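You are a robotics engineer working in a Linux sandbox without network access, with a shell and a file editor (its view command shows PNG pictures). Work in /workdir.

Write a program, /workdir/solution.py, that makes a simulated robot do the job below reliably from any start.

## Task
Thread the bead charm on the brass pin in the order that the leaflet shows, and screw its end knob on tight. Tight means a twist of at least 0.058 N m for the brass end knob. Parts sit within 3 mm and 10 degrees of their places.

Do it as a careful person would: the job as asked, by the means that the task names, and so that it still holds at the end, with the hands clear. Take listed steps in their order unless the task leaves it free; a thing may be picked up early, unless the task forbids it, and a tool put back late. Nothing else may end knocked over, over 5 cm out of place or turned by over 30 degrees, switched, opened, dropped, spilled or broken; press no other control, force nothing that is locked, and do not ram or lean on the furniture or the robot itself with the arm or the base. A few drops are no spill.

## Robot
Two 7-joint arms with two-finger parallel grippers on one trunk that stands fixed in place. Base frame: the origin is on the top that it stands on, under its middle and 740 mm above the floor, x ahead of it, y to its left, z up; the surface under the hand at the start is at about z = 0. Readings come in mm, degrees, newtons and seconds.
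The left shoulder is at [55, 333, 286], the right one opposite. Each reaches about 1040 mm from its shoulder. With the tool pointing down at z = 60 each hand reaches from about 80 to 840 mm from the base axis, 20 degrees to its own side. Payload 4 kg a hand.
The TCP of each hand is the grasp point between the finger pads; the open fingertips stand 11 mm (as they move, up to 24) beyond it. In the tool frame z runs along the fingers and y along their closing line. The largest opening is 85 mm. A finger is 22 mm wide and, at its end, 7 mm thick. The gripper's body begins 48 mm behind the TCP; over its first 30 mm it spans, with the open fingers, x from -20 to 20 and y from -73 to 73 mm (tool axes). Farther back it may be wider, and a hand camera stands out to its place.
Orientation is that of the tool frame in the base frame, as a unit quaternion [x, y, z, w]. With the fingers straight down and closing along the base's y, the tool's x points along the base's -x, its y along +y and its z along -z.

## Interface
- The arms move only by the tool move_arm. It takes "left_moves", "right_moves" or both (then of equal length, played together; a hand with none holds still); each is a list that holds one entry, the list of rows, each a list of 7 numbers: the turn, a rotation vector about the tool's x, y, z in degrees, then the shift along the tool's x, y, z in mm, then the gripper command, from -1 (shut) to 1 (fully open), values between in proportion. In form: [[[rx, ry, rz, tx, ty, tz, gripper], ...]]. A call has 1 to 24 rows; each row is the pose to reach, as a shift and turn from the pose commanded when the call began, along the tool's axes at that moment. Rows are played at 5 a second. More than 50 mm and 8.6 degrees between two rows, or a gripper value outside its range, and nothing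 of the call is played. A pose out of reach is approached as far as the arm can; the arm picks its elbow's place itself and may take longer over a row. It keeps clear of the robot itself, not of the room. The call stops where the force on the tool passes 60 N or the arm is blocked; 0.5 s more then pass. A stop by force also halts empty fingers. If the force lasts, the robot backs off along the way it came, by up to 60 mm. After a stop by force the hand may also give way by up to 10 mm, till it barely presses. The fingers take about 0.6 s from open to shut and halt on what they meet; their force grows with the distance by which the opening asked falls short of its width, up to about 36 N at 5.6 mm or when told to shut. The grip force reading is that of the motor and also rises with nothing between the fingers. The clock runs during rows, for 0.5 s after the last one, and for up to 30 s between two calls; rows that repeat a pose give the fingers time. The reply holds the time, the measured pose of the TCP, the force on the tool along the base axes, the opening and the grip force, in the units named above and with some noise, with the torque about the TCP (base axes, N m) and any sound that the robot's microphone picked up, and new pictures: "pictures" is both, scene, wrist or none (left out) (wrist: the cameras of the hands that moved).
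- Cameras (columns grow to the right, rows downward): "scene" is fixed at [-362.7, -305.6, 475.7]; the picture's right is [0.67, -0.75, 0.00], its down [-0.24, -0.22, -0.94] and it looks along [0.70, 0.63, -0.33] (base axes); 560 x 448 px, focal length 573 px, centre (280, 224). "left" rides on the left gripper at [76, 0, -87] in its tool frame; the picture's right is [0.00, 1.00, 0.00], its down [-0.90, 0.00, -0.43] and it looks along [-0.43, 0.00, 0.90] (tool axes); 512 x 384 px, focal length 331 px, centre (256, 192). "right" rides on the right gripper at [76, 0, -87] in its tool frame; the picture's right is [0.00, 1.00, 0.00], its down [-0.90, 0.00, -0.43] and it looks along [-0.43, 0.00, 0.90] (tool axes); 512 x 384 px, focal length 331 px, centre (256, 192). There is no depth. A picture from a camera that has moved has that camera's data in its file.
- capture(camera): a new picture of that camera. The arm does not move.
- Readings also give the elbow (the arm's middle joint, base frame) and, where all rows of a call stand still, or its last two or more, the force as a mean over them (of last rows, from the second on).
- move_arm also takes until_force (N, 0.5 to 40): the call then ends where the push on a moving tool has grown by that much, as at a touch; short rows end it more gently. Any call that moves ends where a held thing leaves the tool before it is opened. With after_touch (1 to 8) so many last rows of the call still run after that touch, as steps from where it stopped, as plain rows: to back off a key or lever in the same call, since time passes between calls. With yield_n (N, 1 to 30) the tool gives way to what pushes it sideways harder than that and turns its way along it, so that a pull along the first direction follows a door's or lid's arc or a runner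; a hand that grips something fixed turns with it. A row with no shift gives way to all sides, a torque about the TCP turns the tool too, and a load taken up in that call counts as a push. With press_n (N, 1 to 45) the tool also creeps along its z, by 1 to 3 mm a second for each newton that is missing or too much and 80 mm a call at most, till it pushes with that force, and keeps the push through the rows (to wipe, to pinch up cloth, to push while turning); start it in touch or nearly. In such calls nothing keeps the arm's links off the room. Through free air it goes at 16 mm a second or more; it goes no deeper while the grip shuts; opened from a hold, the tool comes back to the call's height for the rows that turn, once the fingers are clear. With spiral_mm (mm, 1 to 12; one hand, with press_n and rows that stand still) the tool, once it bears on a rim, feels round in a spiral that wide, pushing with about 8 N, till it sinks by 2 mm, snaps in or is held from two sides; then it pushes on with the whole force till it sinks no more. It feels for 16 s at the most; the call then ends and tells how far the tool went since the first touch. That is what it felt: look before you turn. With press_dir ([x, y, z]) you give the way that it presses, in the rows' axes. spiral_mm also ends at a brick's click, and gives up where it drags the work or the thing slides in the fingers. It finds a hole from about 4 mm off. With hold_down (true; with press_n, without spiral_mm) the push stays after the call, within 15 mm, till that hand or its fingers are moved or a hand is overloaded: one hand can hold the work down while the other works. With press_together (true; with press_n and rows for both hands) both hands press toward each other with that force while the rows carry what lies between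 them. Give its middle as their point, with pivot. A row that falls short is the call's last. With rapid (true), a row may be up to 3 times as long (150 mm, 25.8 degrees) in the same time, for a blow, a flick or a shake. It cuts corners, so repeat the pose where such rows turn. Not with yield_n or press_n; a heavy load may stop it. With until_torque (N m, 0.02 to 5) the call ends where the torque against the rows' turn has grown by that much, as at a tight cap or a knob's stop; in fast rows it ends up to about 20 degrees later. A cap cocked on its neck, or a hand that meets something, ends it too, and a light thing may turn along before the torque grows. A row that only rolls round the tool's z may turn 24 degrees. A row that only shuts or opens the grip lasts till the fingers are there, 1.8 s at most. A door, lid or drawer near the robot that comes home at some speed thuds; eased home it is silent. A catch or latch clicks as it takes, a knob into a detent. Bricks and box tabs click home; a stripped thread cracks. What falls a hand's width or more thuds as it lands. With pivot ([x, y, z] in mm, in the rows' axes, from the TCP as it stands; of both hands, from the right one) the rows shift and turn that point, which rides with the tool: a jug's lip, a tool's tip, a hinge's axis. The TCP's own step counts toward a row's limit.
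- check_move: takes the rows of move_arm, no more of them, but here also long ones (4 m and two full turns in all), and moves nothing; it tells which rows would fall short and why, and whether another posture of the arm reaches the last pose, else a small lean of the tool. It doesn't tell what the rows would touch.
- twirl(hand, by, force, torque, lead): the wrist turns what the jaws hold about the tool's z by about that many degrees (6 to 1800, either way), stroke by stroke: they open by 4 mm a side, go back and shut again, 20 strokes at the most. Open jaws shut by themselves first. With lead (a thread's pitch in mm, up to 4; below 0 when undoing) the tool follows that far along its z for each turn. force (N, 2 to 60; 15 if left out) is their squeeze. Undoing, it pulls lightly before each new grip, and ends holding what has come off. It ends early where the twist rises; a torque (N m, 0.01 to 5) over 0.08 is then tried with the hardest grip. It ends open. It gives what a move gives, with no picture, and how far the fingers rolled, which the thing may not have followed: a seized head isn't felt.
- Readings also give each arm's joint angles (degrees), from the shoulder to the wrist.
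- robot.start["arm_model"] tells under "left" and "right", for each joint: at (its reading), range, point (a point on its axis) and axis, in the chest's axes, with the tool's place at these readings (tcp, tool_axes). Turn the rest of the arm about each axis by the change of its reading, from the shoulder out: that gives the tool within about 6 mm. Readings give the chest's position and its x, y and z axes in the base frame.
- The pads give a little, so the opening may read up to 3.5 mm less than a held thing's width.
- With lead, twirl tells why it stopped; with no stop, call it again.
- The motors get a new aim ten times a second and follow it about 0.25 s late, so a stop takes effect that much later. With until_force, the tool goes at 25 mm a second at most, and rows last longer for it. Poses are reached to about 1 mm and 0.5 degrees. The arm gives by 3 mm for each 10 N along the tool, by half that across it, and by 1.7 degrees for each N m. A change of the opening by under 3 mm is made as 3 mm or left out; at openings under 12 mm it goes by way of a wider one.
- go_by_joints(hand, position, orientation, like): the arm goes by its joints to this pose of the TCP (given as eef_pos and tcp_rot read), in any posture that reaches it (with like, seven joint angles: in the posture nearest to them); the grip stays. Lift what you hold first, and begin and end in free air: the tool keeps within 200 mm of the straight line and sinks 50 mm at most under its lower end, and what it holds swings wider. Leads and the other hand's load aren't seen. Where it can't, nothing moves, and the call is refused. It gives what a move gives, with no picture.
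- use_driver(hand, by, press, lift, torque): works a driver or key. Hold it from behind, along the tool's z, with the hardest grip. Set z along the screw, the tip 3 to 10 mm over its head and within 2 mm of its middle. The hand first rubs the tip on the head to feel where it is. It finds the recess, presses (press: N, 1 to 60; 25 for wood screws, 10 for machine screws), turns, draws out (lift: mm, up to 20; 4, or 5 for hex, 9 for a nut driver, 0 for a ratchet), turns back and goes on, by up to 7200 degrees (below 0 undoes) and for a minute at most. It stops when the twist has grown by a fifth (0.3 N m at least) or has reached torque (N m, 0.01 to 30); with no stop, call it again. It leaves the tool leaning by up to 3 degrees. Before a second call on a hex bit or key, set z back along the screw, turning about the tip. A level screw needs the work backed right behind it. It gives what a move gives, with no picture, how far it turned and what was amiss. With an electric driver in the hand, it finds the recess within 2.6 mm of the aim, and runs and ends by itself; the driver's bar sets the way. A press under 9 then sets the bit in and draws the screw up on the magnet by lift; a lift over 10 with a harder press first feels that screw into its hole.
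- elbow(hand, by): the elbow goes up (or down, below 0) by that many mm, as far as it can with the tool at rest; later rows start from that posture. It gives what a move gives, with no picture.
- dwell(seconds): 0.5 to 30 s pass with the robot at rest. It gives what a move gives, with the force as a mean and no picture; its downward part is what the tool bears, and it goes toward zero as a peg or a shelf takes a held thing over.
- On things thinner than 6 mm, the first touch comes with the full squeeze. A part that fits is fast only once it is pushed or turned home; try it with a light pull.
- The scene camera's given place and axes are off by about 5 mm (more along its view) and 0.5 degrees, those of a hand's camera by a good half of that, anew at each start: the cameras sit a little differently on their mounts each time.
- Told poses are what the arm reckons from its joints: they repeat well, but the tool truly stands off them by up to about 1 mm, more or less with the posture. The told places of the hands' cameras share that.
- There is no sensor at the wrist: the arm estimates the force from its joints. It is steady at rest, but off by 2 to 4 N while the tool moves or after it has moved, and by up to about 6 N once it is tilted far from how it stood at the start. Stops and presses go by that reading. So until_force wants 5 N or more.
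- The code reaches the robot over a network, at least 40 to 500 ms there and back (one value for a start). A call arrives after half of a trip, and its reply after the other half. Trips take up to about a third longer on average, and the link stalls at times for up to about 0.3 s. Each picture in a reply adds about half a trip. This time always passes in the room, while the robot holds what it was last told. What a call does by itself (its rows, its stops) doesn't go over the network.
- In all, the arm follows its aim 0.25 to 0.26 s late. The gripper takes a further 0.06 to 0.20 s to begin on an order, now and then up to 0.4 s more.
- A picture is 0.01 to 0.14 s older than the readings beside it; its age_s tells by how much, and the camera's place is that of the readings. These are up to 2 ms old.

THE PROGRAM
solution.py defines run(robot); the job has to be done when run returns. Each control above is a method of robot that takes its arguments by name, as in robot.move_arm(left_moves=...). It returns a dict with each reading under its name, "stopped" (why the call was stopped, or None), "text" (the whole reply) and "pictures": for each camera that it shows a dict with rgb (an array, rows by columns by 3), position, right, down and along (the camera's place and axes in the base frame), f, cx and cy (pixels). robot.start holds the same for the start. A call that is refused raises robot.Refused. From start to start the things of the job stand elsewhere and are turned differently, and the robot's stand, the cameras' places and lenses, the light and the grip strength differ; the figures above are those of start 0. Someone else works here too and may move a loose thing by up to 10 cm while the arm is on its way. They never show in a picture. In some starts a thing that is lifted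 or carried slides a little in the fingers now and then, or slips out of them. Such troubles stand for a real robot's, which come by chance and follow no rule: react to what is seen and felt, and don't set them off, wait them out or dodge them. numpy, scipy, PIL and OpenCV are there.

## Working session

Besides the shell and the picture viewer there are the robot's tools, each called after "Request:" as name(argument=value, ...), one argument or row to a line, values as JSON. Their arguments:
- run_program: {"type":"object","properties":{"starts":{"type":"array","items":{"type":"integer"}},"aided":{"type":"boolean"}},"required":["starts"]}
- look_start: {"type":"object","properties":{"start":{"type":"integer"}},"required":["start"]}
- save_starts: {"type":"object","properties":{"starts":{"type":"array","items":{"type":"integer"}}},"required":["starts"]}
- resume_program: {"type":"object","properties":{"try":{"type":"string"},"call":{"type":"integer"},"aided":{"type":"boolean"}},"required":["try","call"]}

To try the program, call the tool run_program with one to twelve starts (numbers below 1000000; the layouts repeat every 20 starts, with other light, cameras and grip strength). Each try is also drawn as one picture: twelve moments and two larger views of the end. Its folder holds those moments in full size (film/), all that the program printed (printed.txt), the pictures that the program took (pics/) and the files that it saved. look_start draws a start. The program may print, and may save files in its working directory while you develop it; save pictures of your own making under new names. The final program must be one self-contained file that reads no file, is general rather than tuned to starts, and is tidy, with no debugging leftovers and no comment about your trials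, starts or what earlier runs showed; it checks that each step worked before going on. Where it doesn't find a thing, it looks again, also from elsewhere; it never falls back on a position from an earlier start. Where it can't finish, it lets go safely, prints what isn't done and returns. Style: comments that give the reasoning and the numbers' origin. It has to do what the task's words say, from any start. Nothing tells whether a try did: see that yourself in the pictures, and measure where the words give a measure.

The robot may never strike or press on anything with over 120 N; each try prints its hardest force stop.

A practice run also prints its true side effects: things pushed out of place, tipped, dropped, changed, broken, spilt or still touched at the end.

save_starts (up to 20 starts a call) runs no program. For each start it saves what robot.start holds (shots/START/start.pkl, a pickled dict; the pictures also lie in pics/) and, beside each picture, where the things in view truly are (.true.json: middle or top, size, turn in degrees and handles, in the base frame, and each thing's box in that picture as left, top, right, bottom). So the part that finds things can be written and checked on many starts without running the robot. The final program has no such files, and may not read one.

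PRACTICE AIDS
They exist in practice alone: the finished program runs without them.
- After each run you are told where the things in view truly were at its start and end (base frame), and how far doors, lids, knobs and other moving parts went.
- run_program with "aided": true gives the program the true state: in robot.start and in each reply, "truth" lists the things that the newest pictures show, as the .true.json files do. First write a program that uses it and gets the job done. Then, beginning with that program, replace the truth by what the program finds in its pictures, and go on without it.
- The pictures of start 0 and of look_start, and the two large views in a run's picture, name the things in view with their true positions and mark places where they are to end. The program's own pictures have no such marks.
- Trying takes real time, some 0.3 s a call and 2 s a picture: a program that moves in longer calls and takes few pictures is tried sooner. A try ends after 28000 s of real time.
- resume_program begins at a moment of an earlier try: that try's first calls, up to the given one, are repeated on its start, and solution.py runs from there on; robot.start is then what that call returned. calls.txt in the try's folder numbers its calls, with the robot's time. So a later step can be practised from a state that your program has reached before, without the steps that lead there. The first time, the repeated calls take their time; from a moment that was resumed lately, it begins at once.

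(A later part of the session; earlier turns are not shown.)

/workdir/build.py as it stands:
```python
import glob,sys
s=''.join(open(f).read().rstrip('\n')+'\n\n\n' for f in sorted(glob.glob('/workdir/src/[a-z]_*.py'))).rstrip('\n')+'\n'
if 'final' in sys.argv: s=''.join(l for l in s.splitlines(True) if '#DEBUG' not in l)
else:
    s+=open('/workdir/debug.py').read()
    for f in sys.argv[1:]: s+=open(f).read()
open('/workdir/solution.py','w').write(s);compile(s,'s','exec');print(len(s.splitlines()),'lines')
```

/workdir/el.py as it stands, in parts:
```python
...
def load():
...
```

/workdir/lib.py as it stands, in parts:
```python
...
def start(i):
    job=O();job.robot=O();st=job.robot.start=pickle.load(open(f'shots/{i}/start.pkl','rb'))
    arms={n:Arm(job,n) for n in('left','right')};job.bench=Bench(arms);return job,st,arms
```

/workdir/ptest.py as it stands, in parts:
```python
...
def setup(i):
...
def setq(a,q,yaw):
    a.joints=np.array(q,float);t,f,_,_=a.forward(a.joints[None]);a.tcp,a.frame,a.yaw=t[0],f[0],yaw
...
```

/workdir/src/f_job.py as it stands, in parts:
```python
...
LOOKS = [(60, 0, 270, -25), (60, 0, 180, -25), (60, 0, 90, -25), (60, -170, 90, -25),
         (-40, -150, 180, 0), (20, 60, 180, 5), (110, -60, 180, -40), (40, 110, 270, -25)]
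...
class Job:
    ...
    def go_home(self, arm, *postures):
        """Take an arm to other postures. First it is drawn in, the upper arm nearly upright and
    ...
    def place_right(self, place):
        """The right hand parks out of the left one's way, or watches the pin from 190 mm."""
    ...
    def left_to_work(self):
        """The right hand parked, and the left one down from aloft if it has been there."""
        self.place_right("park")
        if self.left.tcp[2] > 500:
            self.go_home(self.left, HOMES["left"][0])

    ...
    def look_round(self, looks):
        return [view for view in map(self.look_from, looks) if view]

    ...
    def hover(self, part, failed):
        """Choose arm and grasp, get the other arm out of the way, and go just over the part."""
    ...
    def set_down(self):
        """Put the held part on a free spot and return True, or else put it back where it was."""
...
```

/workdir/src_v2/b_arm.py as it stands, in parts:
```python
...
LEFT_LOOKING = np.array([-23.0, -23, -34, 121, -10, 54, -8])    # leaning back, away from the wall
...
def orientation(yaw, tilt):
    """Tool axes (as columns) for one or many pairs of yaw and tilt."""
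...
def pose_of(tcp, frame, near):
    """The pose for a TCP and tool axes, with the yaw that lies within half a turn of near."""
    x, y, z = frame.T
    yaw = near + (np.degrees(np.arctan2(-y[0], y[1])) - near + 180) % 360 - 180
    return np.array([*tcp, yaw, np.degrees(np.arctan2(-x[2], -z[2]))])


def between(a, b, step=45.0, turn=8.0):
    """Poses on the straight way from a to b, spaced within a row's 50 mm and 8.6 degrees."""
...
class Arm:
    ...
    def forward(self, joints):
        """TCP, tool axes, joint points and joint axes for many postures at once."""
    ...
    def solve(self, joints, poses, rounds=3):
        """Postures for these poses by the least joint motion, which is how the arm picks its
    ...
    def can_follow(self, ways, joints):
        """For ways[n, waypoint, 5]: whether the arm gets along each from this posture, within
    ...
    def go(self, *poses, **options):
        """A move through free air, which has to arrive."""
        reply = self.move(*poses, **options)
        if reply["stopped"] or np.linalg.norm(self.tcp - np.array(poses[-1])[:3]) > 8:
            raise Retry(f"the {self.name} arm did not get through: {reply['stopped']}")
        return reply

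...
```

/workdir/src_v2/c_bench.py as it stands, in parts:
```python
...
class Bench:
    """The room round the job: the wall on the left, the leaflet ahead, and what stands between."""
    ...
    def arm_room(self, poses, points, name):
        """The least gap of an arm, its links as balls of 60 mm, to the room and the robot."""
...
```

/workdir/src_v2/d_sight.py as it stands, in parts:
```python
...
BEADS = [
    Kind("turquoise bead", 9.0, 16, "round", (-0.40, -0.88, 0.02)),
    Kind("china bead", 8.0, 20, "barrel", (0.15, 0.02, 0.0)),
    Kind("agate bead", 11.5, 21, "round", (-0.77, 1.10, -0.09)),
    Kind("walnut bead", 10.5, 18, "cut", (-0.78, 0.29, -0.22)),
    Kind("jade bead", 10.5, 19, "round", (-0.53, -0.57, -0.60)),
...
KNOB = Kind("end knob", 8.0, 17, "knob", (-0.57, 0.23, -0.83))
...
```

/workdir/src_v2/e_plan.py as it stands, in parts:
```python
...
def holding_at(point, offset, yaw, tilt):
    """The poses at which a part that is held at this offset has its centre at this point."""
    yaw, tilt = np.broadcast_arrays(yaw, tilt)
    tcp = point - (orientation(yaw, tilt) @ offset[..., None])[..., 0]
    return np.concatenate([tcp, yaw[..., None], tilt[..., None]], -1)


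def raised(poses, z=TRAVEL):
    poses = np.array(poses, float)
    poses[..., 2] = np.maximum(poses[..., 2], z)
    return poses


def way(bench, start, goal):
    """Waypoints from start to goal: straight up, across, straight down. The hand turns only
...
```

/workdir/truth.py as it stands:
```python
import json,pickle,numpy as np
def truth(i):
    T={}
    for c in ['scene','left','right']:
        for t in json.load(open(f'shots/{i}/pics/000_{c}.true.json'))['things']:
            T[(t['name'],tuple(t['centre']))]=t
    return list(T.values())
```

Request:
run_program(
  starts=[1017,1010,1011],
  aided=true,
)

```text
start 1017: the program ran to its end; ended at 618 s after 248 calls; force stops 0; side effects: none; picture: runs/032_start1017/film.png
truly, at the start (base frame, mm): large turquoise bead middle [215.0, 251.0, 8.0], turned 148.0 degrees; large china bead middle [458.0, 390.0, 10.0], turned -54.0 degrees; large agate bead middle [410.0, 341.0, 11.0], turned -153.0 degrees; large walnut bead middle [225.0, 549.0, 9.0], turned 23.0 degrees; large jade bead middle [344.0, 620.0, 10.0], turned 41.0 degrees; large amber bead middle [406.0, 419.0, 9.0], turned -46.0 degrees; large obsidian bead middle [363.0, 323.0, 7.0], turned 73.0 degrees; brass end knob middle [261.0, 440.0, 8.0], turned 21.0 degrees; drive wheel middle [421.0, -32.0, 26.0], turned -90.0 degrees; bobbin spindle middle [315.0, 14.0, 47.0], turned -90.0 degrees; spooler parts board middle [355.0, -32.0, 12.0], turned -90.0 degrees; bead board middle [330.0, 248.0, 8.0], turned -90.0 degrees; brass bead pin middle [320.0, 383.0, 86.0], turned -90.0 degrees; leaflet middle [606.0, 353.0, 133.0], turned -92.0 degrees; large amethyst bead middle [382.0, 544.0, 19.0], turned -90.0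 degrees; large quartz bead middle [278.0, 274.0, 21.0], turned -90.0 degrees
truly, at the end (base frame, mm): large turquoise bead middle [320.0, 384.0, 37.0], turned -71.0 degrees; large china bead middle [320.0, 383.0, 55.0], turned -53.0 degrees; large agate bead middle [320.0, 383.0, 76.0], turned -154.0 degrees; large walnut bead middle [321.0, 383.0, 95.0], turned -58.0 degrees; large jade bead middle [320.0, 383.0, 114.0], turned -138.0 degrees; large amber bead middle [320.0, 383.0, 132.0], turned -36.0 degrees; large obsidian bead middle [320.0, 383.0, 149.0], turned -135.0 degrees; brass end knob middle [320.0, 383.0, 165.0], turned -26.0 degrees; leaflet middle [606.0, 353.0, 133.0], turned -92.0 degrees; bead board middle [330.0, 248.0, 8.0], turned -90.0 degrees; leaflet middle [619.0, -287.0, 133.0], turned -90.0 degrees; large quartz bead middle [278.0, 274.0, 21.0], turned -90.0 degrees; brass bead pin middle [320.0, 383.0, 86.0], turned -90.0 degrees; bobbin spindle middle [315.0, 14.0, 47.0], turned -90.0 degrees; bare white bobbin middle [315.0, -78.0, 33.0], turned -90.0 degrees; drive wheel middle [421.0, -32.0, 26.0], turned -90.0 degrees
The leaflet shows: turquoise bead, china bead, agate bead, walnut bead, jade bead, amber bead, obsidian bead, end knob
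The charm is threaded and its knob is tight.

start 1010: the program ran to its end; ended at 700 s after 247 calls; force stops 0; side effects: none; picture: runs/032_start1010/film.png
truly, at the start (base frame, mm): large turquoise bead middle [213.0, 135.0, 8.0], turned -42.0 degrees; large china bead middle [297.0, 249.0, 10.0], turned -98.0 degrees; large agate bead middle [429.0, 114.0, 11.0], turned 33.0 degrees; large walnut bead middle [420.0, 239.0, 9.0], turned -158.0 degrees; large jade bead middle [382.0, 413.0, 10.0], turned 74.0 degrees; large amber bead middle [327.0, -54.0, 9.0], turned 12.0 degrees; large obsidian bead middle [470.0, 124.0, 7.0], turned -69.0 degrees; brass end knob middle [358.0, 165.0, 8.0], turned -52.0 degrees; bead board middle [330.0, 48.0, 8.0], turned -90.0 degrees; large quartz bead middle [278.0, 74.0, 21.0], turned -90.0 degrees; brass bead pin middle [320.0, 183.0, 86.0], turned -90.0 degrees; bobbin spindle middle [315.0, -186.0, 47.0], turned -90.0 degrees; crank handle middle [315.0, -232.0, 40.0], turned -90.0 degrees; axle thumb nut middle [258.0, -184.0, 19.0], turned -90.0 degrees; leaflet middle [600.0, 185.0, 133.0], turned -89.0 degrees; large glass bead middle [278.0, 292.0, 21.0], turned -90.0 degrees
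truly, at the end (base frame, mm): large turquoise bead middle [320.0, 183.0, 37.0], turned 151.0 degrees; large china bead middle [320.0, 183.0, 55.0], turned -83.0 degrees; large agate bead middle [320.0, 183.0, 76.0], turned 61.0 degrees; large walnut bead middle [320.0, 183.0, 95.0], turned -156.0 degrees; large jade bead middle [320.0, 183.0, 114.0], turned -105.0 degrees; large amber bead middle [320.0, 183.0, 132.0], turned 10.0 degrees; large obsidian bead middle [320.0, 183.0, 149.0], turned -24.0 degrees; brass end knob middle [320.0, 183.0, 165.0], turned 2.0 degrees; leaflet middle [600.0, 185.0, 133.0], turned -89.0 degrees; brass bead pin middle [320.0, 183.0, 86.0], turned -90.0 degrees; crank handle middle [315.0, -232.0, 40.0], turned -90.0 degrees; drive wheel middle [421.0, -232.0, 26.0], turned -90.0 degrees; large amethyst bead middle [382.0, 344.0, 19.0], turned -90.0 degrees; bobbin spindle middle [315.0, -186.0, 47.0], turned -90.0 degrees; bare white bobbin middle [315.0, -278.0, 33.0], turned -90.0 degrees; bead board middle [330.0, 318.0, 8.0], turned -90.0 degrees
The leaflet shows: turquoise bead, china bead, agate bead, walnut bead, jade bead, amber bead, obsidian bead, end knob
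The charm is threaded and its knob is tight.

start 1011: the program ran to its end; ended at 595 s after 234 calls; force stops 0; side effects: none; picture: runs/032_start1011/film.png
truly, at the start (base frame, mm): large turquoise bead middle [296.0, -28.0, 8.0], turned -21.0 degrees; large china bead middle [371.0, 428.0, 10.0], turned -108.0 degrees; large agate bead middle [405.0, 225.0, 11.0], turned 72.0 degrees; large walnut bead middle [477.0, 231.0, 9.0], turned -22.0 degrees; large jade bead middle [195.0, 322.0, 10.0], turned -33.0 degrees; large amber bead middle [433.0, 159.0, 9.0], turned 23.0 degrees; large obsidian bead middle [308.0, 327.0, 7.0], turned -136.0 degrees; brass end knob middle [219.0, -53.0, 8.0], turned -126.0 degrees; brass bead pin middle [320.0, 183.0, 86.0], turned -90.0 degrees; large quartz bead middle [278.0, 74.0, 21.0], turned -90.0 degrees; bead board middle [330.0, 48.0, 8.0], turned -90.0 degrees; large glass bead middle [349.0, 324.0, 21.0], turned -101.0 degrees; leaflet middle [612.0, 149.0, 133.0], turned -89.0 degrees; bead board middle [405.0, 339.0, 8.0], turned -101.0 degrees; large amethyst bead middle [461.0, 354.0, 19.0], turned -101.0 degrees; bobbin spindle middle [315.0, -186.0, 47.0], turned -90.0 degrees
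truly, at the end (base frame, mm): large turquoise bead middle [320.0, 183.0, 37.0], turned 151.0 degrees; large china bead middle [320.0, 183.0, 55.0], turned 73.0 degrees; large agate bead middle [320.0, 183.0, 76.0], turned 64.0 degrees; large walnut bead middle [320.0, 183.0, 95.0], turned -62.0 degrees; large jade bead middle [320.0, 183.0, 114.0], turned 37.0 degrees; large amber bead middle [320.0, 183.0, 132.0], turned 23.0 degrees; large obsidian bead middle [320.0, 183.0, 149.0], turned -37.0 degrees; brass end knob middle [320.0, 183.0, 165.0], turned -176.0 degrees; leaflet middle [612.0, 149.0, 133.0], turned -89.0 degrees; brass bead pin middle [320.0, 183.0, 86.0], turned -91.0 degrees; large glass bead middle [349.0, 324.0, 21.0], turned -101.0 degrees; large amethyst bead middle [461.0, 354.0, 19.0], turned -101.0 degrees; bead board middle [405.0, 339.0, 8.0], turned -101.0 degrees; spooler parts board middle [355.0, -232.0, 12.0], turned -90.0 degrees; large quartz bead middle [278.0, 74.0, 21.0], turned -90.0 degrees; bead board middle [330.0, 48.0, 8.0], turned -90.0 degrees
The leaflet shows: turquoise bead, china bead, agate bead, walnut bead, jade bead, amber bead, obsidian bead, end knob
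The charm is threaded and its knob is tight.
```

```bash
cd /workdir && cat > solution.py <<'E'
def run(robot):
    print(robot.start.get("text"))
E
echo ok
```

```text
ok
```

Request:
resume_program(
  try="030_start1017",
  call=213,
)

```text
start 1017: the program ran to its end; ended at 451 s after 0 calls; force stops 0; side effects: none; picture: runs/033_start1017/film.png
truly, at the start (base frame, mm): large turquoise bead middle [215.0, 251.0, 8.0], turned 148.0 degrees; large china bead middle [458.0, 390.0, 10.0], turned -54.0 degrees; large agate bead middle [410.0, 341.0, 11.0], turned -153.0 degrees; large walnut bead middle [225.0, 549.0, 9.0], turned 23.0 degrees; large jade bead middle [344.0, 620.0, 10.0], turned 41.0 degrees; large amber bead middle [406.0, 419.0, 9.0], turned -46.0 degrees; large obsidian bead middle [363.0, 323.0, 7.0], turned 73.0 degrees; brass end knob middle [261.0, 440.0, 8.0], turned 21.0 degrees; drive wheel middle [421.0, -32.0, 26.0], turned -90.0 degrees; bobbin spindle middle [315.0, 14.0, 47.0], turned -90.0 degrees; spooler parts board middle [355.0, -32.0, 12.0], turned -90.0 degrees; bead board middle [330.0, 248.0, 8.0], turned -90.0 degrees; brass bead pin middle [320.0, 383.0, 86.0], turned -90.0 degrees; leaflet middle [606.0, 353.0, 133.0], turned -92.0 degrees; large amethyst bead middle [382.0, 544.0, 19.0], turned -90.0 degrees; large quartz bead middle [278.0, 274.0, 21.0], turned -90.0 degrees
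truly, at the end (base frame, mm): large turquoise bead middle [321.0, 383.0, 37.0], turned -93.0 degrees; large china bead middle [320.0, 383.0, 55.0], turned -53.0 degrees; large agate bead middle [321.0, 383.0, 75.0], turned -154.0 degrees; large walnut bead middle [320.0, 383.0, 95.0], turned -58.0 degrees; large jade bead middle [320.0, 383.0, 114.0], turned -139.0 degrees; large amber bead middle [320.0, 384.0, 132.0], turned -38.0 degrees; large obsidian bead middle [320.0, 382.0, 149.0], turned -135.0 degrees; brass end knob middle [307.0, 253.0, 19.0], turned -30.0 degrees; brass bead pin middle [320.0, 383.0, 86.0], turned -90.0 degrees; large quartz bead middle [278.0, 274.0, 21.0], turned -90.0 degrees; bead board middle [330.0, 248.0, 8.0], turned -90.0 degrees; large glass bead middle [278.0, 492.0, 21.0], turned -90.0 degrees; leaflet middle [619.0, -287.0, 133.0], turned -90.0 degrees; bobbin spindle middle [315.0, 14.0, 47.0], turned -90.0 degrees; leaflet middle [606.0, 353.0, 133.0], turned -92.0 degrees; bead board middle [330.0, 518.0, 8.0], turned -90.0 degrees
clock: 451.3
left_eef_pos: [315.8, 272.6, 238.2]
left_tcp_rot: [0.983, -0.184, 0.028, 0.003]
left_wrist_force: [0.5, -0.1, 0.1]
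left_torque: [-0.04, 0.15, 0.0]
left_width: 25.3
left_finger_force: 0.0
left_joint angles: [-10.4, -3.2, -21.0, 123.3, -1.8, 56.6, 11.6]
left_elbow: [33.1, 331.0, 706.0]
right_eef_pos: [423.7, -220.9, 334.1]
right_tcp_rot: [0.586, 0.492, 0.493, -0.413]
right_wrist_force: [-3.4, -0.1, 0.1]
right_torque: [0.44, -0.07, -0.71]
right_width: 85.1
right_finger_force: 0.0
right_joint angles: [-25.4, 28.5, 8.5, 120.3, 112.6, -96.2, -27.4]
right_elbow: [240.1, -421.0, 655.0]
left joints allow a turn about the tool's z of: [160.0, -190.0]
chest position: [-0.0, -0.1, 285.7]
chest axes: [[1.0, 0.0, 0.0], [0.0, 1.0, 0.0], [0.0, 0.0, 1.0]]
stops so far: 1
```

Request:
resume_program(
  try="030_start1017",
  call=211,
)

```text
start 1017: the program ran to its end; ended at 435 s after 0 calls; force stops 0; side effects: none; picture: runs/034_start1017/film.png
truly, at the start (base frame, mm): large turquoise bead middle [215.0, 251.0, 8.0], turned 148.0 degrees; large china bead middle [458.0, 390.0, 10.0], turned -54.0 degrees; large agate bead middle [410.0, 341.0, 11.0], turned -153.0 degrees; large walnut bead middle [225.0, 549.0, 9.0], turned 23.0 degrees; large jade bead middle [344.0, 620.0, 10.0], turned 41.0 degrees; large amber bead middle [406.0, 419.0, 9.0], turned -46.0 degrees; large obsidian bead middle [363.0, 323.0, 7.0], turned 73.0 degrees; brass end knob middle [261.0, 440.0, 8.0], turned 21.0 degrees; drive wheel middle [421.0, -32.0, 26.0], turned -90.0 degrees; bobbin spindle middle [315.0, 14.0, 47.0], turned -90.0 degrees; spooler parts board middle [355.0, -32.0, 12.0], turned -90.0 degrees; bead board middle [330.0, 248.0, 8.0], turned -90.0 degrees; brass bead pin middle [320.0, 383.0, 86.0], turned -90.0 degrees; leaflet middle [606.0, 353.0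, 133.0], turned -92.0 degrees; large amethyst bead middle [382.0, 544.0, 19.0], turned -90.0 degrees; large quartz bead middle [278.0, 274.0, 21.0], turned -90.0 degrees
truly, at the end (base frame, mm): large turquoise bead middle [321.0, 383.0, 37.0], turned -93.0 degrees; large china bead middle [320.0, 383.0, 55.0], turned -53.0 degrees; large agate bead middle [321.0, 383.0, 75.0], turned -154.0 degrees; large walnut bead middle [320.0, 383.0, 95.0], turned -58.0 degrees; large jade bead middle [320.0, 383.0, 114.0], turned -139.0 degrees; large amber bead middle [320.0, 384.0, 132.0], turned -38.0 degrees; large obsidian bead middle [320.0, 382.0, 149.0], turned -135.0 degrees; brass end knob middle [307.0, 253.0, 19.0], turned -30.0 degrees; brass bead pin middle [320.0, 383.0, 86.0], turned -90.0 degrees; leaflet middle [619.0, -287.0, 133.0], turned -90.0 degrees; leaflet middle [606.0, 353.0, 133.0], turned -92.0 degrees; large quartz bead middle [278.0, 274.0, 21.0], turned -90.0 degrees; large glass bead middle [278.0, 492.0, 21.0], turned -90.0 degrees; large amethyst bead middle [382.0, 544.0, 19.0], turned -90.0 degrees; bare white bobbin middle [315.0, -78.0, 33.0], turned -90.0 degrees; bead board middle [330.0, 518.0, 8.0], turned -90.0 degrees
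clock: 434.8
left_eef_pos: [380.8, 383.0, 330.4]
left_tcp_rot: [0.691, -0.689, 0.154, 0.154]
left_wrist_force: [-2.7, -0.9, 0.5]
left_torque: [0.24, -0.26, 0.18]
left_width: 84.7
left_finger_force: 0.0
left_joint angles: [-24.6, 9.3, 6.5, 97.5, -22.5, 87.2, 125.0]
left_elbow: [120.1, 364.0, 701.0]
right_eef_pos: [423.7, -220.9, 334.0]
right_tcp_rot: [0.586, 0.491, 0.494, -0.414]
right_wrist_force: [-3.6, -0.1, 0.1]
right_torque: [0.46, -0.08, -0.74]
right_width: 85.1
right_finger_force: 0.0
right_joint angles: [-25.4, 28.5, 8.5, 120.3, 112.6, -96.2, -27.4]
right_elbow: [240.1, -421.0, 655.0]
left joints allow a turn about the tool's z of: [50.0, -310.0]
chest position: [-0.0, -0.1, 285.7]
chest axes: [[1.0, 0.0, 0.0], [0.0, 1.0, 0.0], [0.0, 0.0, 1.0]]
stops so far: 1
```

Request:
resume_program(
  try="030_start1017",
  call=200,
)

```text
start 1017: the program ran to its end; ended at 407 s after 0 calls; force stops 0; side effects: none; picture: runs/035_start1017/film.png
truly, at the start (base frame, mm): large turquoise bead middle [215.0, 251.0, 8.0], turned 148.0 degrees; large china bead middle [458.0, 390.0, 10.0], turned -54.0 degrees; large agate bead middle [410.0, 341.0, 11.0], turned -153.0 degrees; large walnut bead middle [225.0, 549.0, 9.0], turned 23.0 degrees; large jade bead middle [344.0, 620.0, 10.0], turned 41.0 degrees; large amber bead middle [406.0, 419.0, 9.0], turned -46.0 degrees; large obsidian bead middle [363.0, 323.0, 7.0], turned 73.0 degrees; brass end knob middle [261.0, 440.0, 8.0], turned 21.0 degrees; drive wheel middle [421.0, -32.0, 26.0], turned -90.0 degrees; bobbin spindle middle [315.0, 14.0, 47.0], turned -90.0 degrees; spooler parts board middle [355.0, -32.0, 12.0], turned -90.0 degrees; bead board middle [330.0, 248.0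, 8.0], turned -90.0 degrees; brass bead pin middle [320.0, 383.0, 86.0], turned -90.0 degrees; leaflet middle [606.0, 353.0, 133.0], turned -92.0 degrees; large amethyst bead middle [382.0, 544.0, 19.0], turned -90.0 degrees; large quartz bead middle [278.0, 274.0, 21.0], turned -90.0 degrees
truly, at the end (base frame, mm): large turquoise bead middle [321.0, 383.0, 37.0], turned -93.0 degrees; large china bead middle [320.0, 383.0, 55.0], turned -53.0 degrees; large agate bead middle [321.0, 383.0, 75.0], turned -154.0 degrees; large walnut bead middle [320.0, 383.0, 95.0], turned -58.0 degrees; large jade bead middle [320.0, 383.0, 114.0], turned -139.0 degrees; large amber bead middle [320.0, 384.0, 132.0], turned -38.0 degrees; large obsidian bead middle [320.0, 382.0, 149.0], turned -135.0 degrees; brass end knob middle [307.0, 253.0, 19.0], turned -30.0 degrees; brass bead pin middle [320.0, 383.0, 86.0], turned -90.0 degrees; leaflet middle [619.0, -287.0, 133.0], turned -90.0 degrees; leaflet middle [606.0, 353.0, 133.0], turned -92.0 degrees; large glass bead middle [278.0, 492.0, 21.0], turned -90.0 degrees; large quartz bead middle [278.0, 274.0, 21.0], turned -90.0 degrees; large amethyst bead middle [382.0, 544.0, 19.0], turned -90.0 degrees; bare white bobbin middle [315.0, -78.0, 33.0], turned -90.0 degrees; bead board middle [330.0, 518.0, 8.0], turned -90.0 degrees
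clock: 407.4
left_eef_pos: [380.4, 385.6, 329.8]
left_tcp_rot: [0.713, -0.669, 0.154, 0.145]
left_wrist_force: [0.2, -0.7, -0.1]
left_torque: [0.05, 0.21, -0.07]
left_width: 84.7
left_finger_force: 0.0
left_joint angles: [88.2, -35.4, 83.6, 100.0, 11.2, 80.7, 80.2]
left_elbow: [64.1, 569.0, 633.0]
right_eef_pos: [423.7, -220.9, 334.0]
right_tcp_rot: [0.586, 0.492, 0.493, -0.414]
right_wrist_force: [-4.0, -0.1, -0.7]
right_torque: [0.52, -0.1, -0.77]
right_width: 85.1
right_finger_force: 0.0
right_joint angles: [-25.4, 28.5, 8.6, 120.3, 112.6, -96.3, -27.4]
right_elbow: [240.1, -421.0, 655.0]
left joints allow a turn about the tool's z of: [150.0, -290.0]
the left upper arm leant on something, up to 32 N
chest position: [-0.0, -0.1, 285.7]
chest axes: [[1.0, 0.0, 0.0], [0.0, 1.0, 0.0], [0.0, 0.0, 1.0]]
stops so far: 1
stopped in row 19 (left hand): the arm was blocked; the commanded pose is now the measured one
```

Request:
resume_program(
  try="030_start1017",
  call=198,
)

```text
start 1017: the program ran to its end; ended at 402 s after 0 calls; force stops 0; side effects: none; picture: runs/036_start1017/film.png
truly, at the start (base frame, mm): large turquoise bead middle [215.0, 251.0, 8.0], turned 148.0 degrees; large china bead middle [458.0, 390.0, 10.0], turned -54.0 degrees; large agate bead middle [410.0, 341.0, 11.0], turned -153.0 degrees; large walnut bead middle [225.0, 549.0, 9.0], turned 23.0 degrees; large jade bead middle [344.0, 620.0, 10.0], turned 41.0 degrees; large amber bead middle [406.0, 419.0, 9.0], turned -46.0 degrees; large obsidian bead middle [363.0, 323.0, 7.0], turned 73.0 degrees; brass end knob middle [261.0, 440.0, 8.0], turned 21.0 degrees; drive wheel middle [421.0, -32.0, 26.0], turned -90.0 degrees; bobbin spindle middle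 [315.0, 14.0, 47.0], turned -90.0 degrees; spooler parts board middle [355.0, -32.0, 12.0], turned -90.0 degrees; bead board middle [330.0, 248.0, 8.0], turned -90.0 degrees; brass bead pin middle [320.0, 383.0, 86.0], turned -90.0 degrees; leaflet middle [606.0, 353.0, 133.0], turned -92.0 degrees; large amethyst bead middle [382.0, 544.0, 19.0], turned -90.0 degrees; large quartz bead middle [278.0, 274.0, 21.0], turned -90.0 degrees
truly, at the end (base frame, mm): large turquoise bead middle [321.0, 383.0, 37.0], turned -93.0 degrees; large china bead middle [320.0, 383.0, 55.0], turned -53.0 degrees; large agate bead middle [321.0, 383.0, 75.0], turned -154.0 degrees; large walnut bead middle [320.0, 383.0, 95.0], turned -58.0 degrees; large jade bead middle [320.0, 383.0, 114.0], turned -139.0 degrees; large amber bead middle [320.0, 384.0, 132.0], turned -38.0 degrees; large obsidian bead middle [320.0, 382.0, 149.0], turned -135.0 degrees; brass end knob middle [307.0, 253.0, 19.0], turned -30.0 degrees; brass bead pin middle [320.0, 383.0, 86.0], turned -90.0 degrees; leaflet middle [619.0, -287.0, 133.0], turned -90.0 degrees; leaflet middle [606.0, 353.0, 133.0], turned -92.0 degrees; large quartz bead middle [278.0, 274.0, 21.0], turned -90.0 degrees; large glass bead middle [278.0, 492.0, 21.0], turned -90.0 degrees; large amethyst bead middle [382.0, 544.0, 19.0], turned -90.0 degrees; bare white bobbin middle [315.0, -78.0, 33.0], turned -90.0 degrees; bead board middle [330.0, 518.0, 8.0], turned -90.0 degrees
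clock: 402.0
left_eef_pos: [381.0, 382.9, 331.0]
left_tcp_rot: [0.977, 0.0, 0.214, 0.001]
left_wrist_force: [-0.6, 0.0, -0.8]
left_mean force: [-0.55, -0.03, -0.89]
left_torque: [0.02, 0.02, 0.09]
left_width: 84.7
left_finger_force: 0.0
left_joint angles: [27.2, -18.6, 29.8, 120.2, 9.7, 51.6, -1.1]
left_elbow: [-54.1, 394.9, 686.0]
right_eef_pos: [423.6, -220.7, 334.1]
right_tcp_rot: [0.586, 0.491, 0.494, -0.413]
right_wrist_force: [-3.9, 0.1, -0.8]
right_mean force: [-3.87, 0.16, -0.81]
right_torque: [0.53, -0.12, -0.75]
right_width: 85.1
right_finger_force: 0.2
right_joint angles: [-25.4, 28.5, 8.6, 120.3, 112.6, -96.3, -27.3]
right_elbow: [240.2, -421.1, 654.9]
left joints allow a turn about the tool's z of: [250.0, -200.0]
chest position: [-0.0, -0.1, 285.7]
chest axes: [[1.0, 0.0, 0.0], [0.0, 1.0, 0.0], [0.0, 0.0, 1.0]]
```

```bash
cd /workdir && python3 build.py final && cat lib.py | head -40; cat > el4.py <<'E'
from lib import *
j,st,arms=start(17)
a=arms['left']
np.set_printoptions(precision=1,suppress=True,linewidth=200)
J=np.array([27.2,-18.6,29.8,120.2,9.7,51.6,-1.1])
print(a.limits)
b=Bench(arms);b.pin=np.array([320.5,383]);b.wall=644;b.leaflet=(510,0);j.bench=b
s=np.array([381,382.9,331,180,-25.]);g=np.array([380.5,383,330,90,-25.])
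q=J[None]
for p in between(s,g):
    q,pts,short=a.solve(q,p[None]);print(p,q[0],pts[0,3],b.arm_room(p[None],pts,'left'))
print(a.can_follow(way(b,s,g)[None],J))
E
python3 el4.py; cat el3.py | head -60
```

```text
1542 lines
import pickle,sys,time,glob,json,os
exec(''.join(open(f).read() for f in sorted(glob.glob('/workdir/src/[a-z]_*.py'))))
exec(open('/workdir/debug.py').read())
from truth import truth
np.set_printoptions(precision=1,suppress=True,linewidth=200)
class O:pass
def kind_of(n):
    if n.startswith('large') or n=='brass end knob': return [k for k in BEADS+[KNOB] if k.name==n.split(' ',1)[1]][0]
def start(i):
    job=O();job.robot=O();st=job.robot.start=pickle.load(open(f'shots/{i}/start.pkl','rb'))
    arms={n:Arm(job,n) for n in('left','right')};job.bench=Bench(arms);return job,st,arms
[[-175.  175.]
 [-126.  126.]
 [-175.  175.]
 [   2.  145.]
 [-175.  175.]
 [-117.  117.]
 [-175.  175.]]
[381.  382.9 330.9 172.5 -25. ] [ 31.1 -19.6  35.3 120.    7.5  51.8   9.2] [-54.8 406.9 683.3] [157.1]
[380.9 382.9 330.8 165.  -25. ] [ 35.6 -20.4  41.5 119.2   5.4  52.9  19.4] [-52.  418.9 681.7] [145.1]
[380.9 382.9 330.8 157.5 -25. ] [ 40.6 -21.1  47.7 118.    3.7  54.6  29.1] [-46.9 431.4 680.1] [132.6]
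[380.8 382.9 330.7 150.  -25. ] [ 46.  -21.8  54.  116.6   2.4  56.6  38.1] [-39.7 444.7 678.4] [119.3]
[380.8 382.9 330.6 142.5 -25. ] [ 51.7 -22.7  60.1 114.9   1.8  59.1  46.2] [-30.7 458.8 676.2] [105.2]
[380.8 382.9 330.5 135.  -25. ] [ 57.8 -23.8  65.9 113.    1.9  61.9  53.4] [-20.1 474.5 673. ] [89.5]
[380.7 383.  330.4 127.5 -25. ] [ 64.  -25.4  71.  110.9   2.6  64.8  59.6] [ -8.1 491.8 668.4] [72.2]
[380.7 383.  330.3 120.  -25. ] [ 70.1 -27.4  75.3 108.6   4.   68.   64.9] [  5.3 510.6 662.1] [53.4]
[380.6 383.  330.2 112.5 -25. ] [ 75.8 -29.7  78.6 106.3   5.8  71.4  69.5] [ 20.2 529.7 654.3] [34.3]
[380.6 383.  330.2 105.  -25. ] [ 81.  -32.1  81.  103.9   7.8  74.9  73.7] [ 36.5 547.7 645.4] [16.3]
[380.5 383.  330.1  97.5 -25. ] [ 85.9 -34.6  82.7 101.4   9.9  78.5  77.8] [ 54.2 563.8 635.9] [0.2]
[380.5 383.  330.   90.  -25. ] [ 90.4 -36.9  83.9  99.   11.9  82.2  81.8] [ 72.9 577.6 626.1] [-13.6]
[ True]
from el2 import *
D=pack(M);q,T=sim(D,trace=True);e=np.linalg.norm(err(D,q),axis=1)
S=np.abs(np.diff(np.r_[D[0][None],T],axis=0)).max(0)
mx=S.max(1)
for lo,hi in ((0,5),(5,7),(7,8),(8,9),(9,10),(10,11),(11,12),(12,14),(14,99)):
    k=(mx>=lo)&(mx<hi);print(lo,hi,k.sum(),np.percentile(e[k],[50,90,99,100]))
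for i in np.argsort(-e*(mx<11))[:14]: print(M[i]['f'][5:-8],int(M[i]['t']),np.round(e[i]),np.round(S[i],1),np.round(D[0][i]),np.round(D[1][i]),np.round(q[i]))
```

```bash
cd /workdir && cat >> el4.py <<'E'
for st_,tu,r in ((60,15,3),(45,8,3),(30,4,3),(15,2,3),(8,1,3)):
    q=J[None]
    for p in between(s,g,st_,tu):
        q,pts,short=a.solve(q,p[None],r)
    print(st_,tu,q[0],pts[0,3],b.arm_room(p[None],pts,'left'))
print(way(b,s,g))
E
python3 el4.py | tail -12; cat el2.py; cat ptest.py
```

```text
[ True]
60 15 [ 89.9 -34.2  86.6  99.    9.3  81.7  85.4] [ 70.8 561.5 637.3] [2.5]
45 8 [ 90.4 -36.9  83.9  99.   11.9  82.2  81.8] [ 72.9 577.6 626.1] [-13.6]
30 4 [ 90.7 -38.   82.8  99.   13.1  82.5  80.2] [ 74.2 584.3 621.1] [-20.3]
15 2 [ 90.9 -38.6  82.2  99.   13.6  82.7  79.5] [ 74.9 587.5 618.6] [-23.5]
8 1 [ 91.  -38.9  81.9  99.   13.9  82.8  79.1] [ 75.2 589.2 617.3] [-25.2]
[[381.  382.9 331.  180.  -25. ]
 [381.  382.9 331.  180.  -25. ]
 [381.  382.9 331.  180.  -25. ]
 [380.5 383.  330.   90.  -25. ]
 [380.5 383.  330.   90.  -25. ]
 [380.5 383.  330.   90.  -25. ]]
from lib import *
from scipy.optimize import least_squares
M=[m for m in pickle.load(open('moves.pkl','rb')) if m['h']=='left']
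job,st,arms=start(0);a=arms['left']
def pack(M):
    n=max(len(m['P']) for m in M)
    P=np.array([np.r_[m['P'],np.repeat(m['P'][-1:],n-len(m['P']),0)] for m in M]);R=np.array([np.r_[m['R'],np.repeat(m['R'][-1:],n-len(m['R']),0)] for m in M])
    return np.array([m['q0'] for m in M]),np.array([m['q1'] for m in M]),P,R,np.array([len(m['P']) for m in M])
def sim(D,w=np.ones(7),damp=1e-3,rounds=3,scale=300,null=None,trace=False):
    q0,q1,P,R,n=D;q=q0.copy();T=[]
    for k in range(P.shape[1]):
        act=k<n
        if not act.any():break
        j=q[act]
        for r in range(rounds):
            tcp,fr,pts,ax=a.forward(j)
            miss=np.c_[(P[act,k]-tcp)/scale,Rotation.from_matrix(R[act,k]@fr.transpose(0,2,1)).as_rotvec()]
            J=np.concatenate([np.cross(ax,tcp[:,None]-pts)/scale,ax],2)
            Jw=J*w[:,None]
            G=J.transpose(0,2,1)@Jw+damp*np.eye(6)
            step=np.degrees(Jw@np.linalg.solve(G,miss[...,None]))[...,0]
            if null is not None and r==0:
                z=null(j,q0[act]); step+=z-(Jw@np.linalg.solve(G,J.transpose(0,2,1)@z[...,None]))[...,0]
            j=j+step/np.maximum(1,np.abs(step).max(1,keepdims=True)/20)
        q[act]=j;T.append(q.copy())
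    return (q,np.array(T)) if trace else q
def err(D,q): return a.forward(q)[2][:,3]-a.forward(D[1])[2][:,3]
def rep(name,D,q):
    e=np.linalg.norm(err(D,q),axis=1);print(name,np.percentile(e,[50,75,90,95,99,100]),'mean',np.minimum(e,60).mean().round(2),flush=True)
if __name__=='__main__':
    D=pack(M);q=sim(D);rep('base',D,q);e=np.linalg.norm(err(D,q),axis=1)
    rng=np.random.default_rng(0)
    S=[m for m,x in zip(M,e) if (6<x<100) or rng.random()<.08];print(len(S));DS=pack(S);rep('base sub',DS,sim(DS))
    for damp in (1e-4,1e-2,3e-2): rep(f'damp{damp}',DS,sim(DS,damp=damp,rounds=6))
    f=lambda x:err(DS,sim(DS,w=np.exp(np.r_[x,0]))).ravel()
    r=least_squares(f,np.zeros(6),loss='soft_l1',f_scale=5,max_nfev=12,diff_step=None,x_scale=1);print(np.exp(r.x).round(2).tolist());rep('weights',D,sim(D,w=np.exp(np.r_[r.x,0])))
from lib import *
def setup(i):
    r=O();r.start=pickle.load(open(f'shots/{i}/start.pkl','rb'));job=Job(r);b=job.bench;T=truth(i)
    b.pin=np.array([t for t in T if t['name']=='brass bead pin'][0]['centre'][:2]);b.wall=b.pin[1]+264
    lf=[t for t in T if t['name']=='leaflet'];b.leaflet=(lf[0]['centre'][0]-93 if lf else b.pin[0]+195,0)
    b.set_boards([(tuple(t['centre'][:2]),(104,160),t['yaw']) for t in T if t['name']=='bead board']+[((b.pin[0]+35,b.pin[1]-395),(195,120),0)])
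    for t in T:
        k=kind_of(t['name'])
        if k:
            a=UP if t.get('tilt',0) not in range(20,160) else np.array([.6,.13,.79]);b.parts[k.name]=Part(k,np.array(t['centre']),unit(a),1)
    return job
def setq(a,q,yaw):
    a.joints=np.array(q,float);t,f,_,_=a.forward(a.joints[None]);a.tcp,a.frame,a.yaw=t[0],f[0],yaw
def watch(job,a):
    t,f,p,_=a.forward(a.joints[None]);b=job.bench
    if min(b.wall-p[0,3,1]-20,b.wall-p[0,3:,1].max())<60 and a.name=='left':job.log.append(f'!wall{b.wall-p[0,3:,1].max():.0f}')
def hop(job,a,q):
    b=job.bench;t,f,p,_=a.forward(np.linspace(a.joints,q,8))
    c=np.array([lattice(*zip(lo*[1,0,1]-hi*[0,1,0],hi)).reshape(-1,3) for lo,hi in hand_boxes(36)]).reshape(-1,3)
    x,y,z=(f@c.T+t[:,:,None]).transpose(1,0,2)
    if b.wall-y.max()<15:job.log.append(f'!handwall{b.wall-y.max():.0f}')
    if z.min()<190:job.log.append(f'!low{a.name}{z.min():.0f}')
    if b.pin is not None and (b.leaflet_x(y,np.minimum(z,270))-x).min()<30:job.log.append('!leaf')
def fake(job):
    def call(name,**k):
        if name=='go_by_joints':
            a=job.bench.arms[k['hand']];hop(job,a,k['like']);setq(a,k['like'],a.yaw);job.log.append('s'+k['hand'][0]);watch(job,a);return {'stopped':None}
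        if name=='move_arm':
            a=job.left if 'left_moves' in k else job.right;p0,F=a.tcp.copy(),a.frame.copy();y=a.yaw
            for r in k[a.name+'_moves'][0]:
                a.tcp=p0+F@np.array(r[3:6]);a.frame=F@Rotation.from_rotvec(r[:3],degrees=True).as_matrix();P=a.pose
                q,pts,sh=a.solve(a.joints[None],P[None]);a.joints=q[0];watch(job,a)
                if sh[0]>3 or (a.joints<a.limits[:,0]).any() or (a.joints>a.limits[:,1]).any(): job.log.append(f'!{a.name}{np.round(P)}{np.round(a.joints)}')
            return {'stopped':None}
    job.call=call;job.log=[]
if __name__=='__main__':
  for i in map(int,sys.argv[1:]):
    t0=time.time();job=setup(i);b=job.bench;fake(job);L=job.left;L.view=lambda:1
    pin=b.pin;b.pin=None;job.place_right('park');b.pin=pin
    first=np.array([340,230,330,180,-25.]);job.go_home(L,LEFT_LOOKING);L.go(first);pre=[l for l in job.log if l[0]=='!']
    job.log=pre;job.log.append(''.join(str(job.look_from(l) or 0) for l in LOOKS[:3]))
    for kind in BEADS[:7]+[KNOB]:
        job.log.append('| '+kind.name[:3])
        if kind.name not in b.parts:continue
        for n in range(3):
            part=b.parts[kind.name]
            try:arm,g=job.hover(part,[])
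            except Retry:job.log.append('XXXXX '+str(part.centre));break
            job.log.append(f"{arm.name[0]}{g.pose[4]:.0f}/r{min(9,b.hand_room(g.pose[None],g.opening,part)[0]):.0f}"+('' if g.ready else '*'))
            arm.go(g.pose);keep=arm.joints,arm.yaw,len(job.log)
            job.go_home(arm,HOMES[arm.name][0]);job.log[keep[2]:]=[l for l in job.log[keep[2]:] if l[0]=='!'];setq(arm,*keep[:2])
            job.held=arm,part,g;arm.width=2*kind.radius;del b.parts[kind.name]
            if g.ready:
                job.travel(L,holding_at(np.append(b.pin,190),g.offset,270,g.upright));job.place_right('watch');L.go(raised(L.pose));break
            job.set_down();job.left_to_work()
        b.stack+=kind.height
    job.left_to_work();job.log.append('  '+''.join(str(job.look_from(l) or 0) for l in LOOKS))
    print(i,' '.join(job.log)[:420],f'{time.time()-t0:.0f}s',flush=True)
```

```bash
cd /workdir && cat > el5.py <<'E'
from lib import *
import re
rows=[]
for f in sorted(glob.glob('runs/*/log.pkl')):
    try:L=pickle.load(open(f,'rb'))
    except Exception as e: continue
    wall=None
    for l in L:
        if l[0]=='note' and l[1]=='survey':
            m=re.match(r'survey \[[^\]]*\] ([\d.]+)',l[2]);wall=float(m.group(1)) if m else None
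    if not wall: continue
    g=[(wall-l[3]['left_elbow'][1],l[3]['clock'],l[3]['left_joint angles'],'leant' in l[3]['text']) for l in L if l[0]=='call']
    m=min(g)
    print(f[5:-8],wall,'min gap %.0f at %.0f'%m[:2],np.round(m[2]),[(round(x[0]),x[1]) for x in g if x[3]])
E
python3 el5.py | tail -60
```

```text
Traceback (most recent call last):
  File "/workdir/el5.py", line 13, in <module>
    m=min(g)
ValueError: min() iterable argument is empty
```

```bash
cd /workdir && sed -i 's/^    m=min(g)/    if not g: continue\n    m=min(g)/' el5.py && python3 el5.py | tail -60
```

```text
015_start20 444.0 min gap 79 at 140 [ -8.  28. -20. 135.  51.  38.  24.] []
015_start22 493.0 min gap 55 at 211 [107. -17.  67. 113.  19.  73. -48.] [(57, 98.0), (55, 121.2), (166, 128.4), (56, 142.5), (57, 165.8), (55, 188.2), (169, 195.3), (55, 210.8), (55, 233.7), (167, 241.0), (58, 255.8), (57, 276.2), (58, 296.9)]
015_start24 449.0 min gap 82 at 361 [ 42.  -7.  36. 135. -27.  51. -79.] []
015_start25 647.0 min gap 85 at 164 [-59.  39.   4. 139. -58.  33.  -1.] []
018_start20 445.0 min gap 82 at 663 [ 28.  -8.  -7. 114.  16.  54. -43.] []
019_start22 489.0 min gap 108 at 164 [ 32. -12.   3. 118.  16.  53. -36.] []
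019_start24 442.0 min gap 96 at 373 [ -3.  35.   1. 125.  -1.  20.  35.] []
019_start25 645.0 min gap 130 at 357 [-46.  37. -10. 127. -19.  31. -35.] []
019_start26 541.0 min gap 107 at 405 [ 37. -23.  11. 124.  18.  57. -34.] []
020_start21 496.0 min gap 113 at 306 [-11.  37.  16. 142. -70.  34.   4.] []
020_start23 497.0 min gap 106 at 171 [ 40. -12.  11. 118.  17.  54. -36.] []
020_start26 541.0 min gap 113 at 146 [-23.  34.   8. 144. -45.  24.   5.] []
020_start27 443.0 min gap 98 at 38 [  7. -10. -12. 117.  -0.  73.  -7.] []
021_start28 543.0 min gap 188 at 292 [ -4.  37.  29. 144. -42.  31.  32.] []
021_start30 446.0 min gap 86 at 218 [ -6.  34. -18. 124.  50.  46.  27.] []
021_start31 446.0 min gap 100 at 35 [  8. -10. -12. 117.  -0.  73.  -7.] []
021_start32 443.0 min gap 98 at 38 [  8. -10. -12. 117.  -0.  73.  -7.] []
021_start33 496.0 min gap 118 at 283 [-15.  23.   3. 137. -52.  46. -26.] []
021_start34 448.0 min gap 103 at 38 [  8. -10. -12. 117.  -0.  73.  -7.] []
023_start20 445.0 min gap 68 at 904 [-10.  34. -37. 108. -27.  69. 129.] []
024_start20 445.0 min gap 95 at 828 [ 58.  -3.  15. 131. -17.  32.  40.] []
025_start29 443.0 min gap 96 at 39 [  9. -10. -11. 117.  -0.  73.  -8.] []
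025_start35 445.0 min gap 94 at 127 [ -4.  36.   1. 144. -18.  24.   3.] []
025_start36 494.0 min gap 123 at 264 [  40.   -8.   25.  131.   -8.   54. -100.] []
025_start37 648.0 min gap 131 at 216 [-57.  31.   6. 144. -42.  16.  -6.] []
025_start38 442.0 min gap 76 at 111 [-14.  18. -20. 137. -41.  30. -59.] []
025_start39 441.0 min gap 93 at 41 [  9. -10. -10. 117.  -0.  73.  -8.] []
029_start40 443.0 min gap 87 at 140 [ -6.  28. -17. 136.  50.  36.  25.] []
029_start42 493.0 min gap 132 at 349 [  -7.   31.   -2.  141.  -24.    3. -130.] []
029_start44 445.0 min gap 87 at 414 [  -7.   28.   -4.  124.    4.   28. -150.] []
029_start45 649.0 min gap 85 at 202 [-59.  40.   4. 138. -57.  33.  -1.] []
032_start1010 442.0 min gap 95 at 40 [  9. -10. -11. 117.  -0.  73.  -8.] []
032_start1011 449.0 min gap 102 at 37 [  9. -10. -11. 117.  -0.  73.  -8.] []
032_start1017 644.0 min gap 144 at 202 [ -50.   31.    5.  139.  -15.   10. -102.] []
```

```bash
cd /workdir && cat > stress.py <<'E'
from ptest import *
import ptest
from scipy.spatial.transform import Slerp
def fine(job):
    def call(name,**k):
        if name=='go_by_joints':
            a=job.bench.arms[k['hand']]
            if a.name=='left': job.gaps+= [('hop',g) for g in (job.bench.wall-a.forward(np.linspace(a.joints,k['like'],6))[2][1:,3,1])]
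            setq(a,k['like'],a.yaw);job.hops+=1;return {'stopped':None}
        a=job.left if 'left_moves' in k else job.right;p0,F=a.tcp.copy(),a.frame.copy()
        rows=k[a.name+'_moves'][0]
        P=[pose_of(p0,F,a.yaw)]+[pose_of(p0+F@np.array(r[3:6]),F@Rotation.from_rotvec(r[:3],degrees=True).as_matrix(),a.yaw) for r in rows]
        for u,v in zip(P,P[1:]):
            for p in np.linspace(u,v,4)[1:]:
                q,pts,sh=a.solve(a.joints[None],p[None],2);a.joints=q[0]
            if a.name=='left': job.gaps.append((job.phase,job.bench.wall-pts[0,3,1]))
        a.tcp,a.frame=P[-1][:3],orientation(*P[-1][3:])
        return {'stopped':None}
    job.call=call;job.gaps=[];job.hops=0;job.phase=''
def one(i,seed):
    rng=np.random.default_rng(seed*100+i);job=setup(i);b=job.bench;fine(job);L=job.left;L.view=lambda:1
    pin=b.pin;b.pin=None;job.place_right('park');b.pin=pin
    job.go_home(L,LEFT_LOOKING);L.go(np.array([340,230,330,180,-25.]));job.look_round(LOOKS[:4]);job.gaps=[];bad=0;miss=0
    for kind in BEADS[:7]+[KNOB]:
        if kind.name not in b.parts:continue
        for n in range(5):
            part=b.parts[kind.name];job.phase='hover'
            try:arm,g=job.hover(part,[])
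            except Retry:bad+=1;break
            arm.go(g.pose);job.held=arm,part,g;arm.width=2*kind.radius;job.phase='carry'
            if g.ready:
                W=way(b,L.pose,holding_at(np.append(b.pin,190),g.offset,270,g.upright))[1:]
                if n<2 and rng.random()<.4:
                    k=rng.integers(1,5);L.go(*W[:k],W[k-1]+(W[k]-W[k-1])*rng.random());job.held=None
                    job.phase='search';m=rng.choice([3,3,4,8]);miss+=m-len(job.look_round(LOOKS[:m]));continue
                del b.parts[kind.name];L.go(*W);job.place_right('watch');L.go(raised(L.pose));break
            del b.parts[kind.name];job.set_down();job.left_to_work()
        b.stack+=kind.height
    m={}
    for ph,g in job.gaps:m[ph]=min(m.get(ph,999),int(g))
    return i,seed,m,'unreachable',bad,'looks missed',int(miss),'hops',job.hops
if __name__=='__main__':
    from multiprocessing import Pool
    t=time.time()
    with Pool(os.cpu_count()) as p: R=p.starmap(one,[(i,s) for s in range(int(sys.argv[1])) for i in range(20)])
    for r in sorted(R,key=lambda r:min(r[2].values()))[:14]:print(*r)
    print('unreachable',[(r[0],r[1]) for r in R if r[4]],'missed',sum(r[6] for r in R),'hops',sum(r[8] for r in R),'%.0f s'%(time.time()-t))
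E
nproc; OMP_NUM_THREADS=1 OPENBLAS_NUM_THREADS=1 timeout 560 python3 stress.py 2 | grep -v '^\['
```

```text
2
8 1 {'hover': 126, 'carry': 142, 'search': 58, 'hop': 105} unreachable 0 looks missed 0 hops 24
16 1 {'hover': 83, 'carry': 83, 'search': 76, 'hop': 106} unreachable 0 looks missed 0 hops 29
6 0 {'hover': 90, 'carry': 77, 'search': 117, 'hop': 145} unreachable 0 looks missed 0 hops 24
16 0 {'hover': 138, 'carry': 136, 'search': 77, 'hop': 106} unreachable 0 looks missed 0 hops 37
12 1 {'hover': 99, 'carry': 99, 'search': 78, 'hop': 94} unreachable 0 looks missed 0 hops 37
19 1 {'hover': 107, 'carry': 107, 'search': 78, 'hop': 100} unreachable 0 looks missed 0 hops 28
7 0 {'hover': 100, 'carry': 108, 'search': 79, 'hop': 95} unreachable 0 looks missed 0 hops 26
17 0 {'hover': 79, 'carry': 85, 'search': 105, 'hop': 157} unreachable 0 looks missed 0 hops 34
2 1 {'hop': 111, 'hover': 135, 'carry': 142, 'search': 80} unreachable 0 looks missed 0 hops 46
5 1 {'hover': 80, 'carry': 109, 'search': 187, 'hop': 288} unreachable 0 looks missed 0 hops 24
15 1 {'hover': 92, 'carry': 93, 'search': 80, 'hop': 99} unreachable 0 looks missed 0 hops 23
18 1 {'hover': 83, 'carry': 83, 'search': 80, 'hop': 96} unreachable 0 looks missed 0 hops 25
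1 0 {'hover': 82, 'carry': 84, 'search': 116, 'hop': 134} unreachable 0 looks missed 0 hops 41
0 0 {'hover': 83, 'carry': 83, 'search': 95} unreachable 0 looks missed 0 hops 16
unreachable [] missed 0 hops 1212 164 s
```

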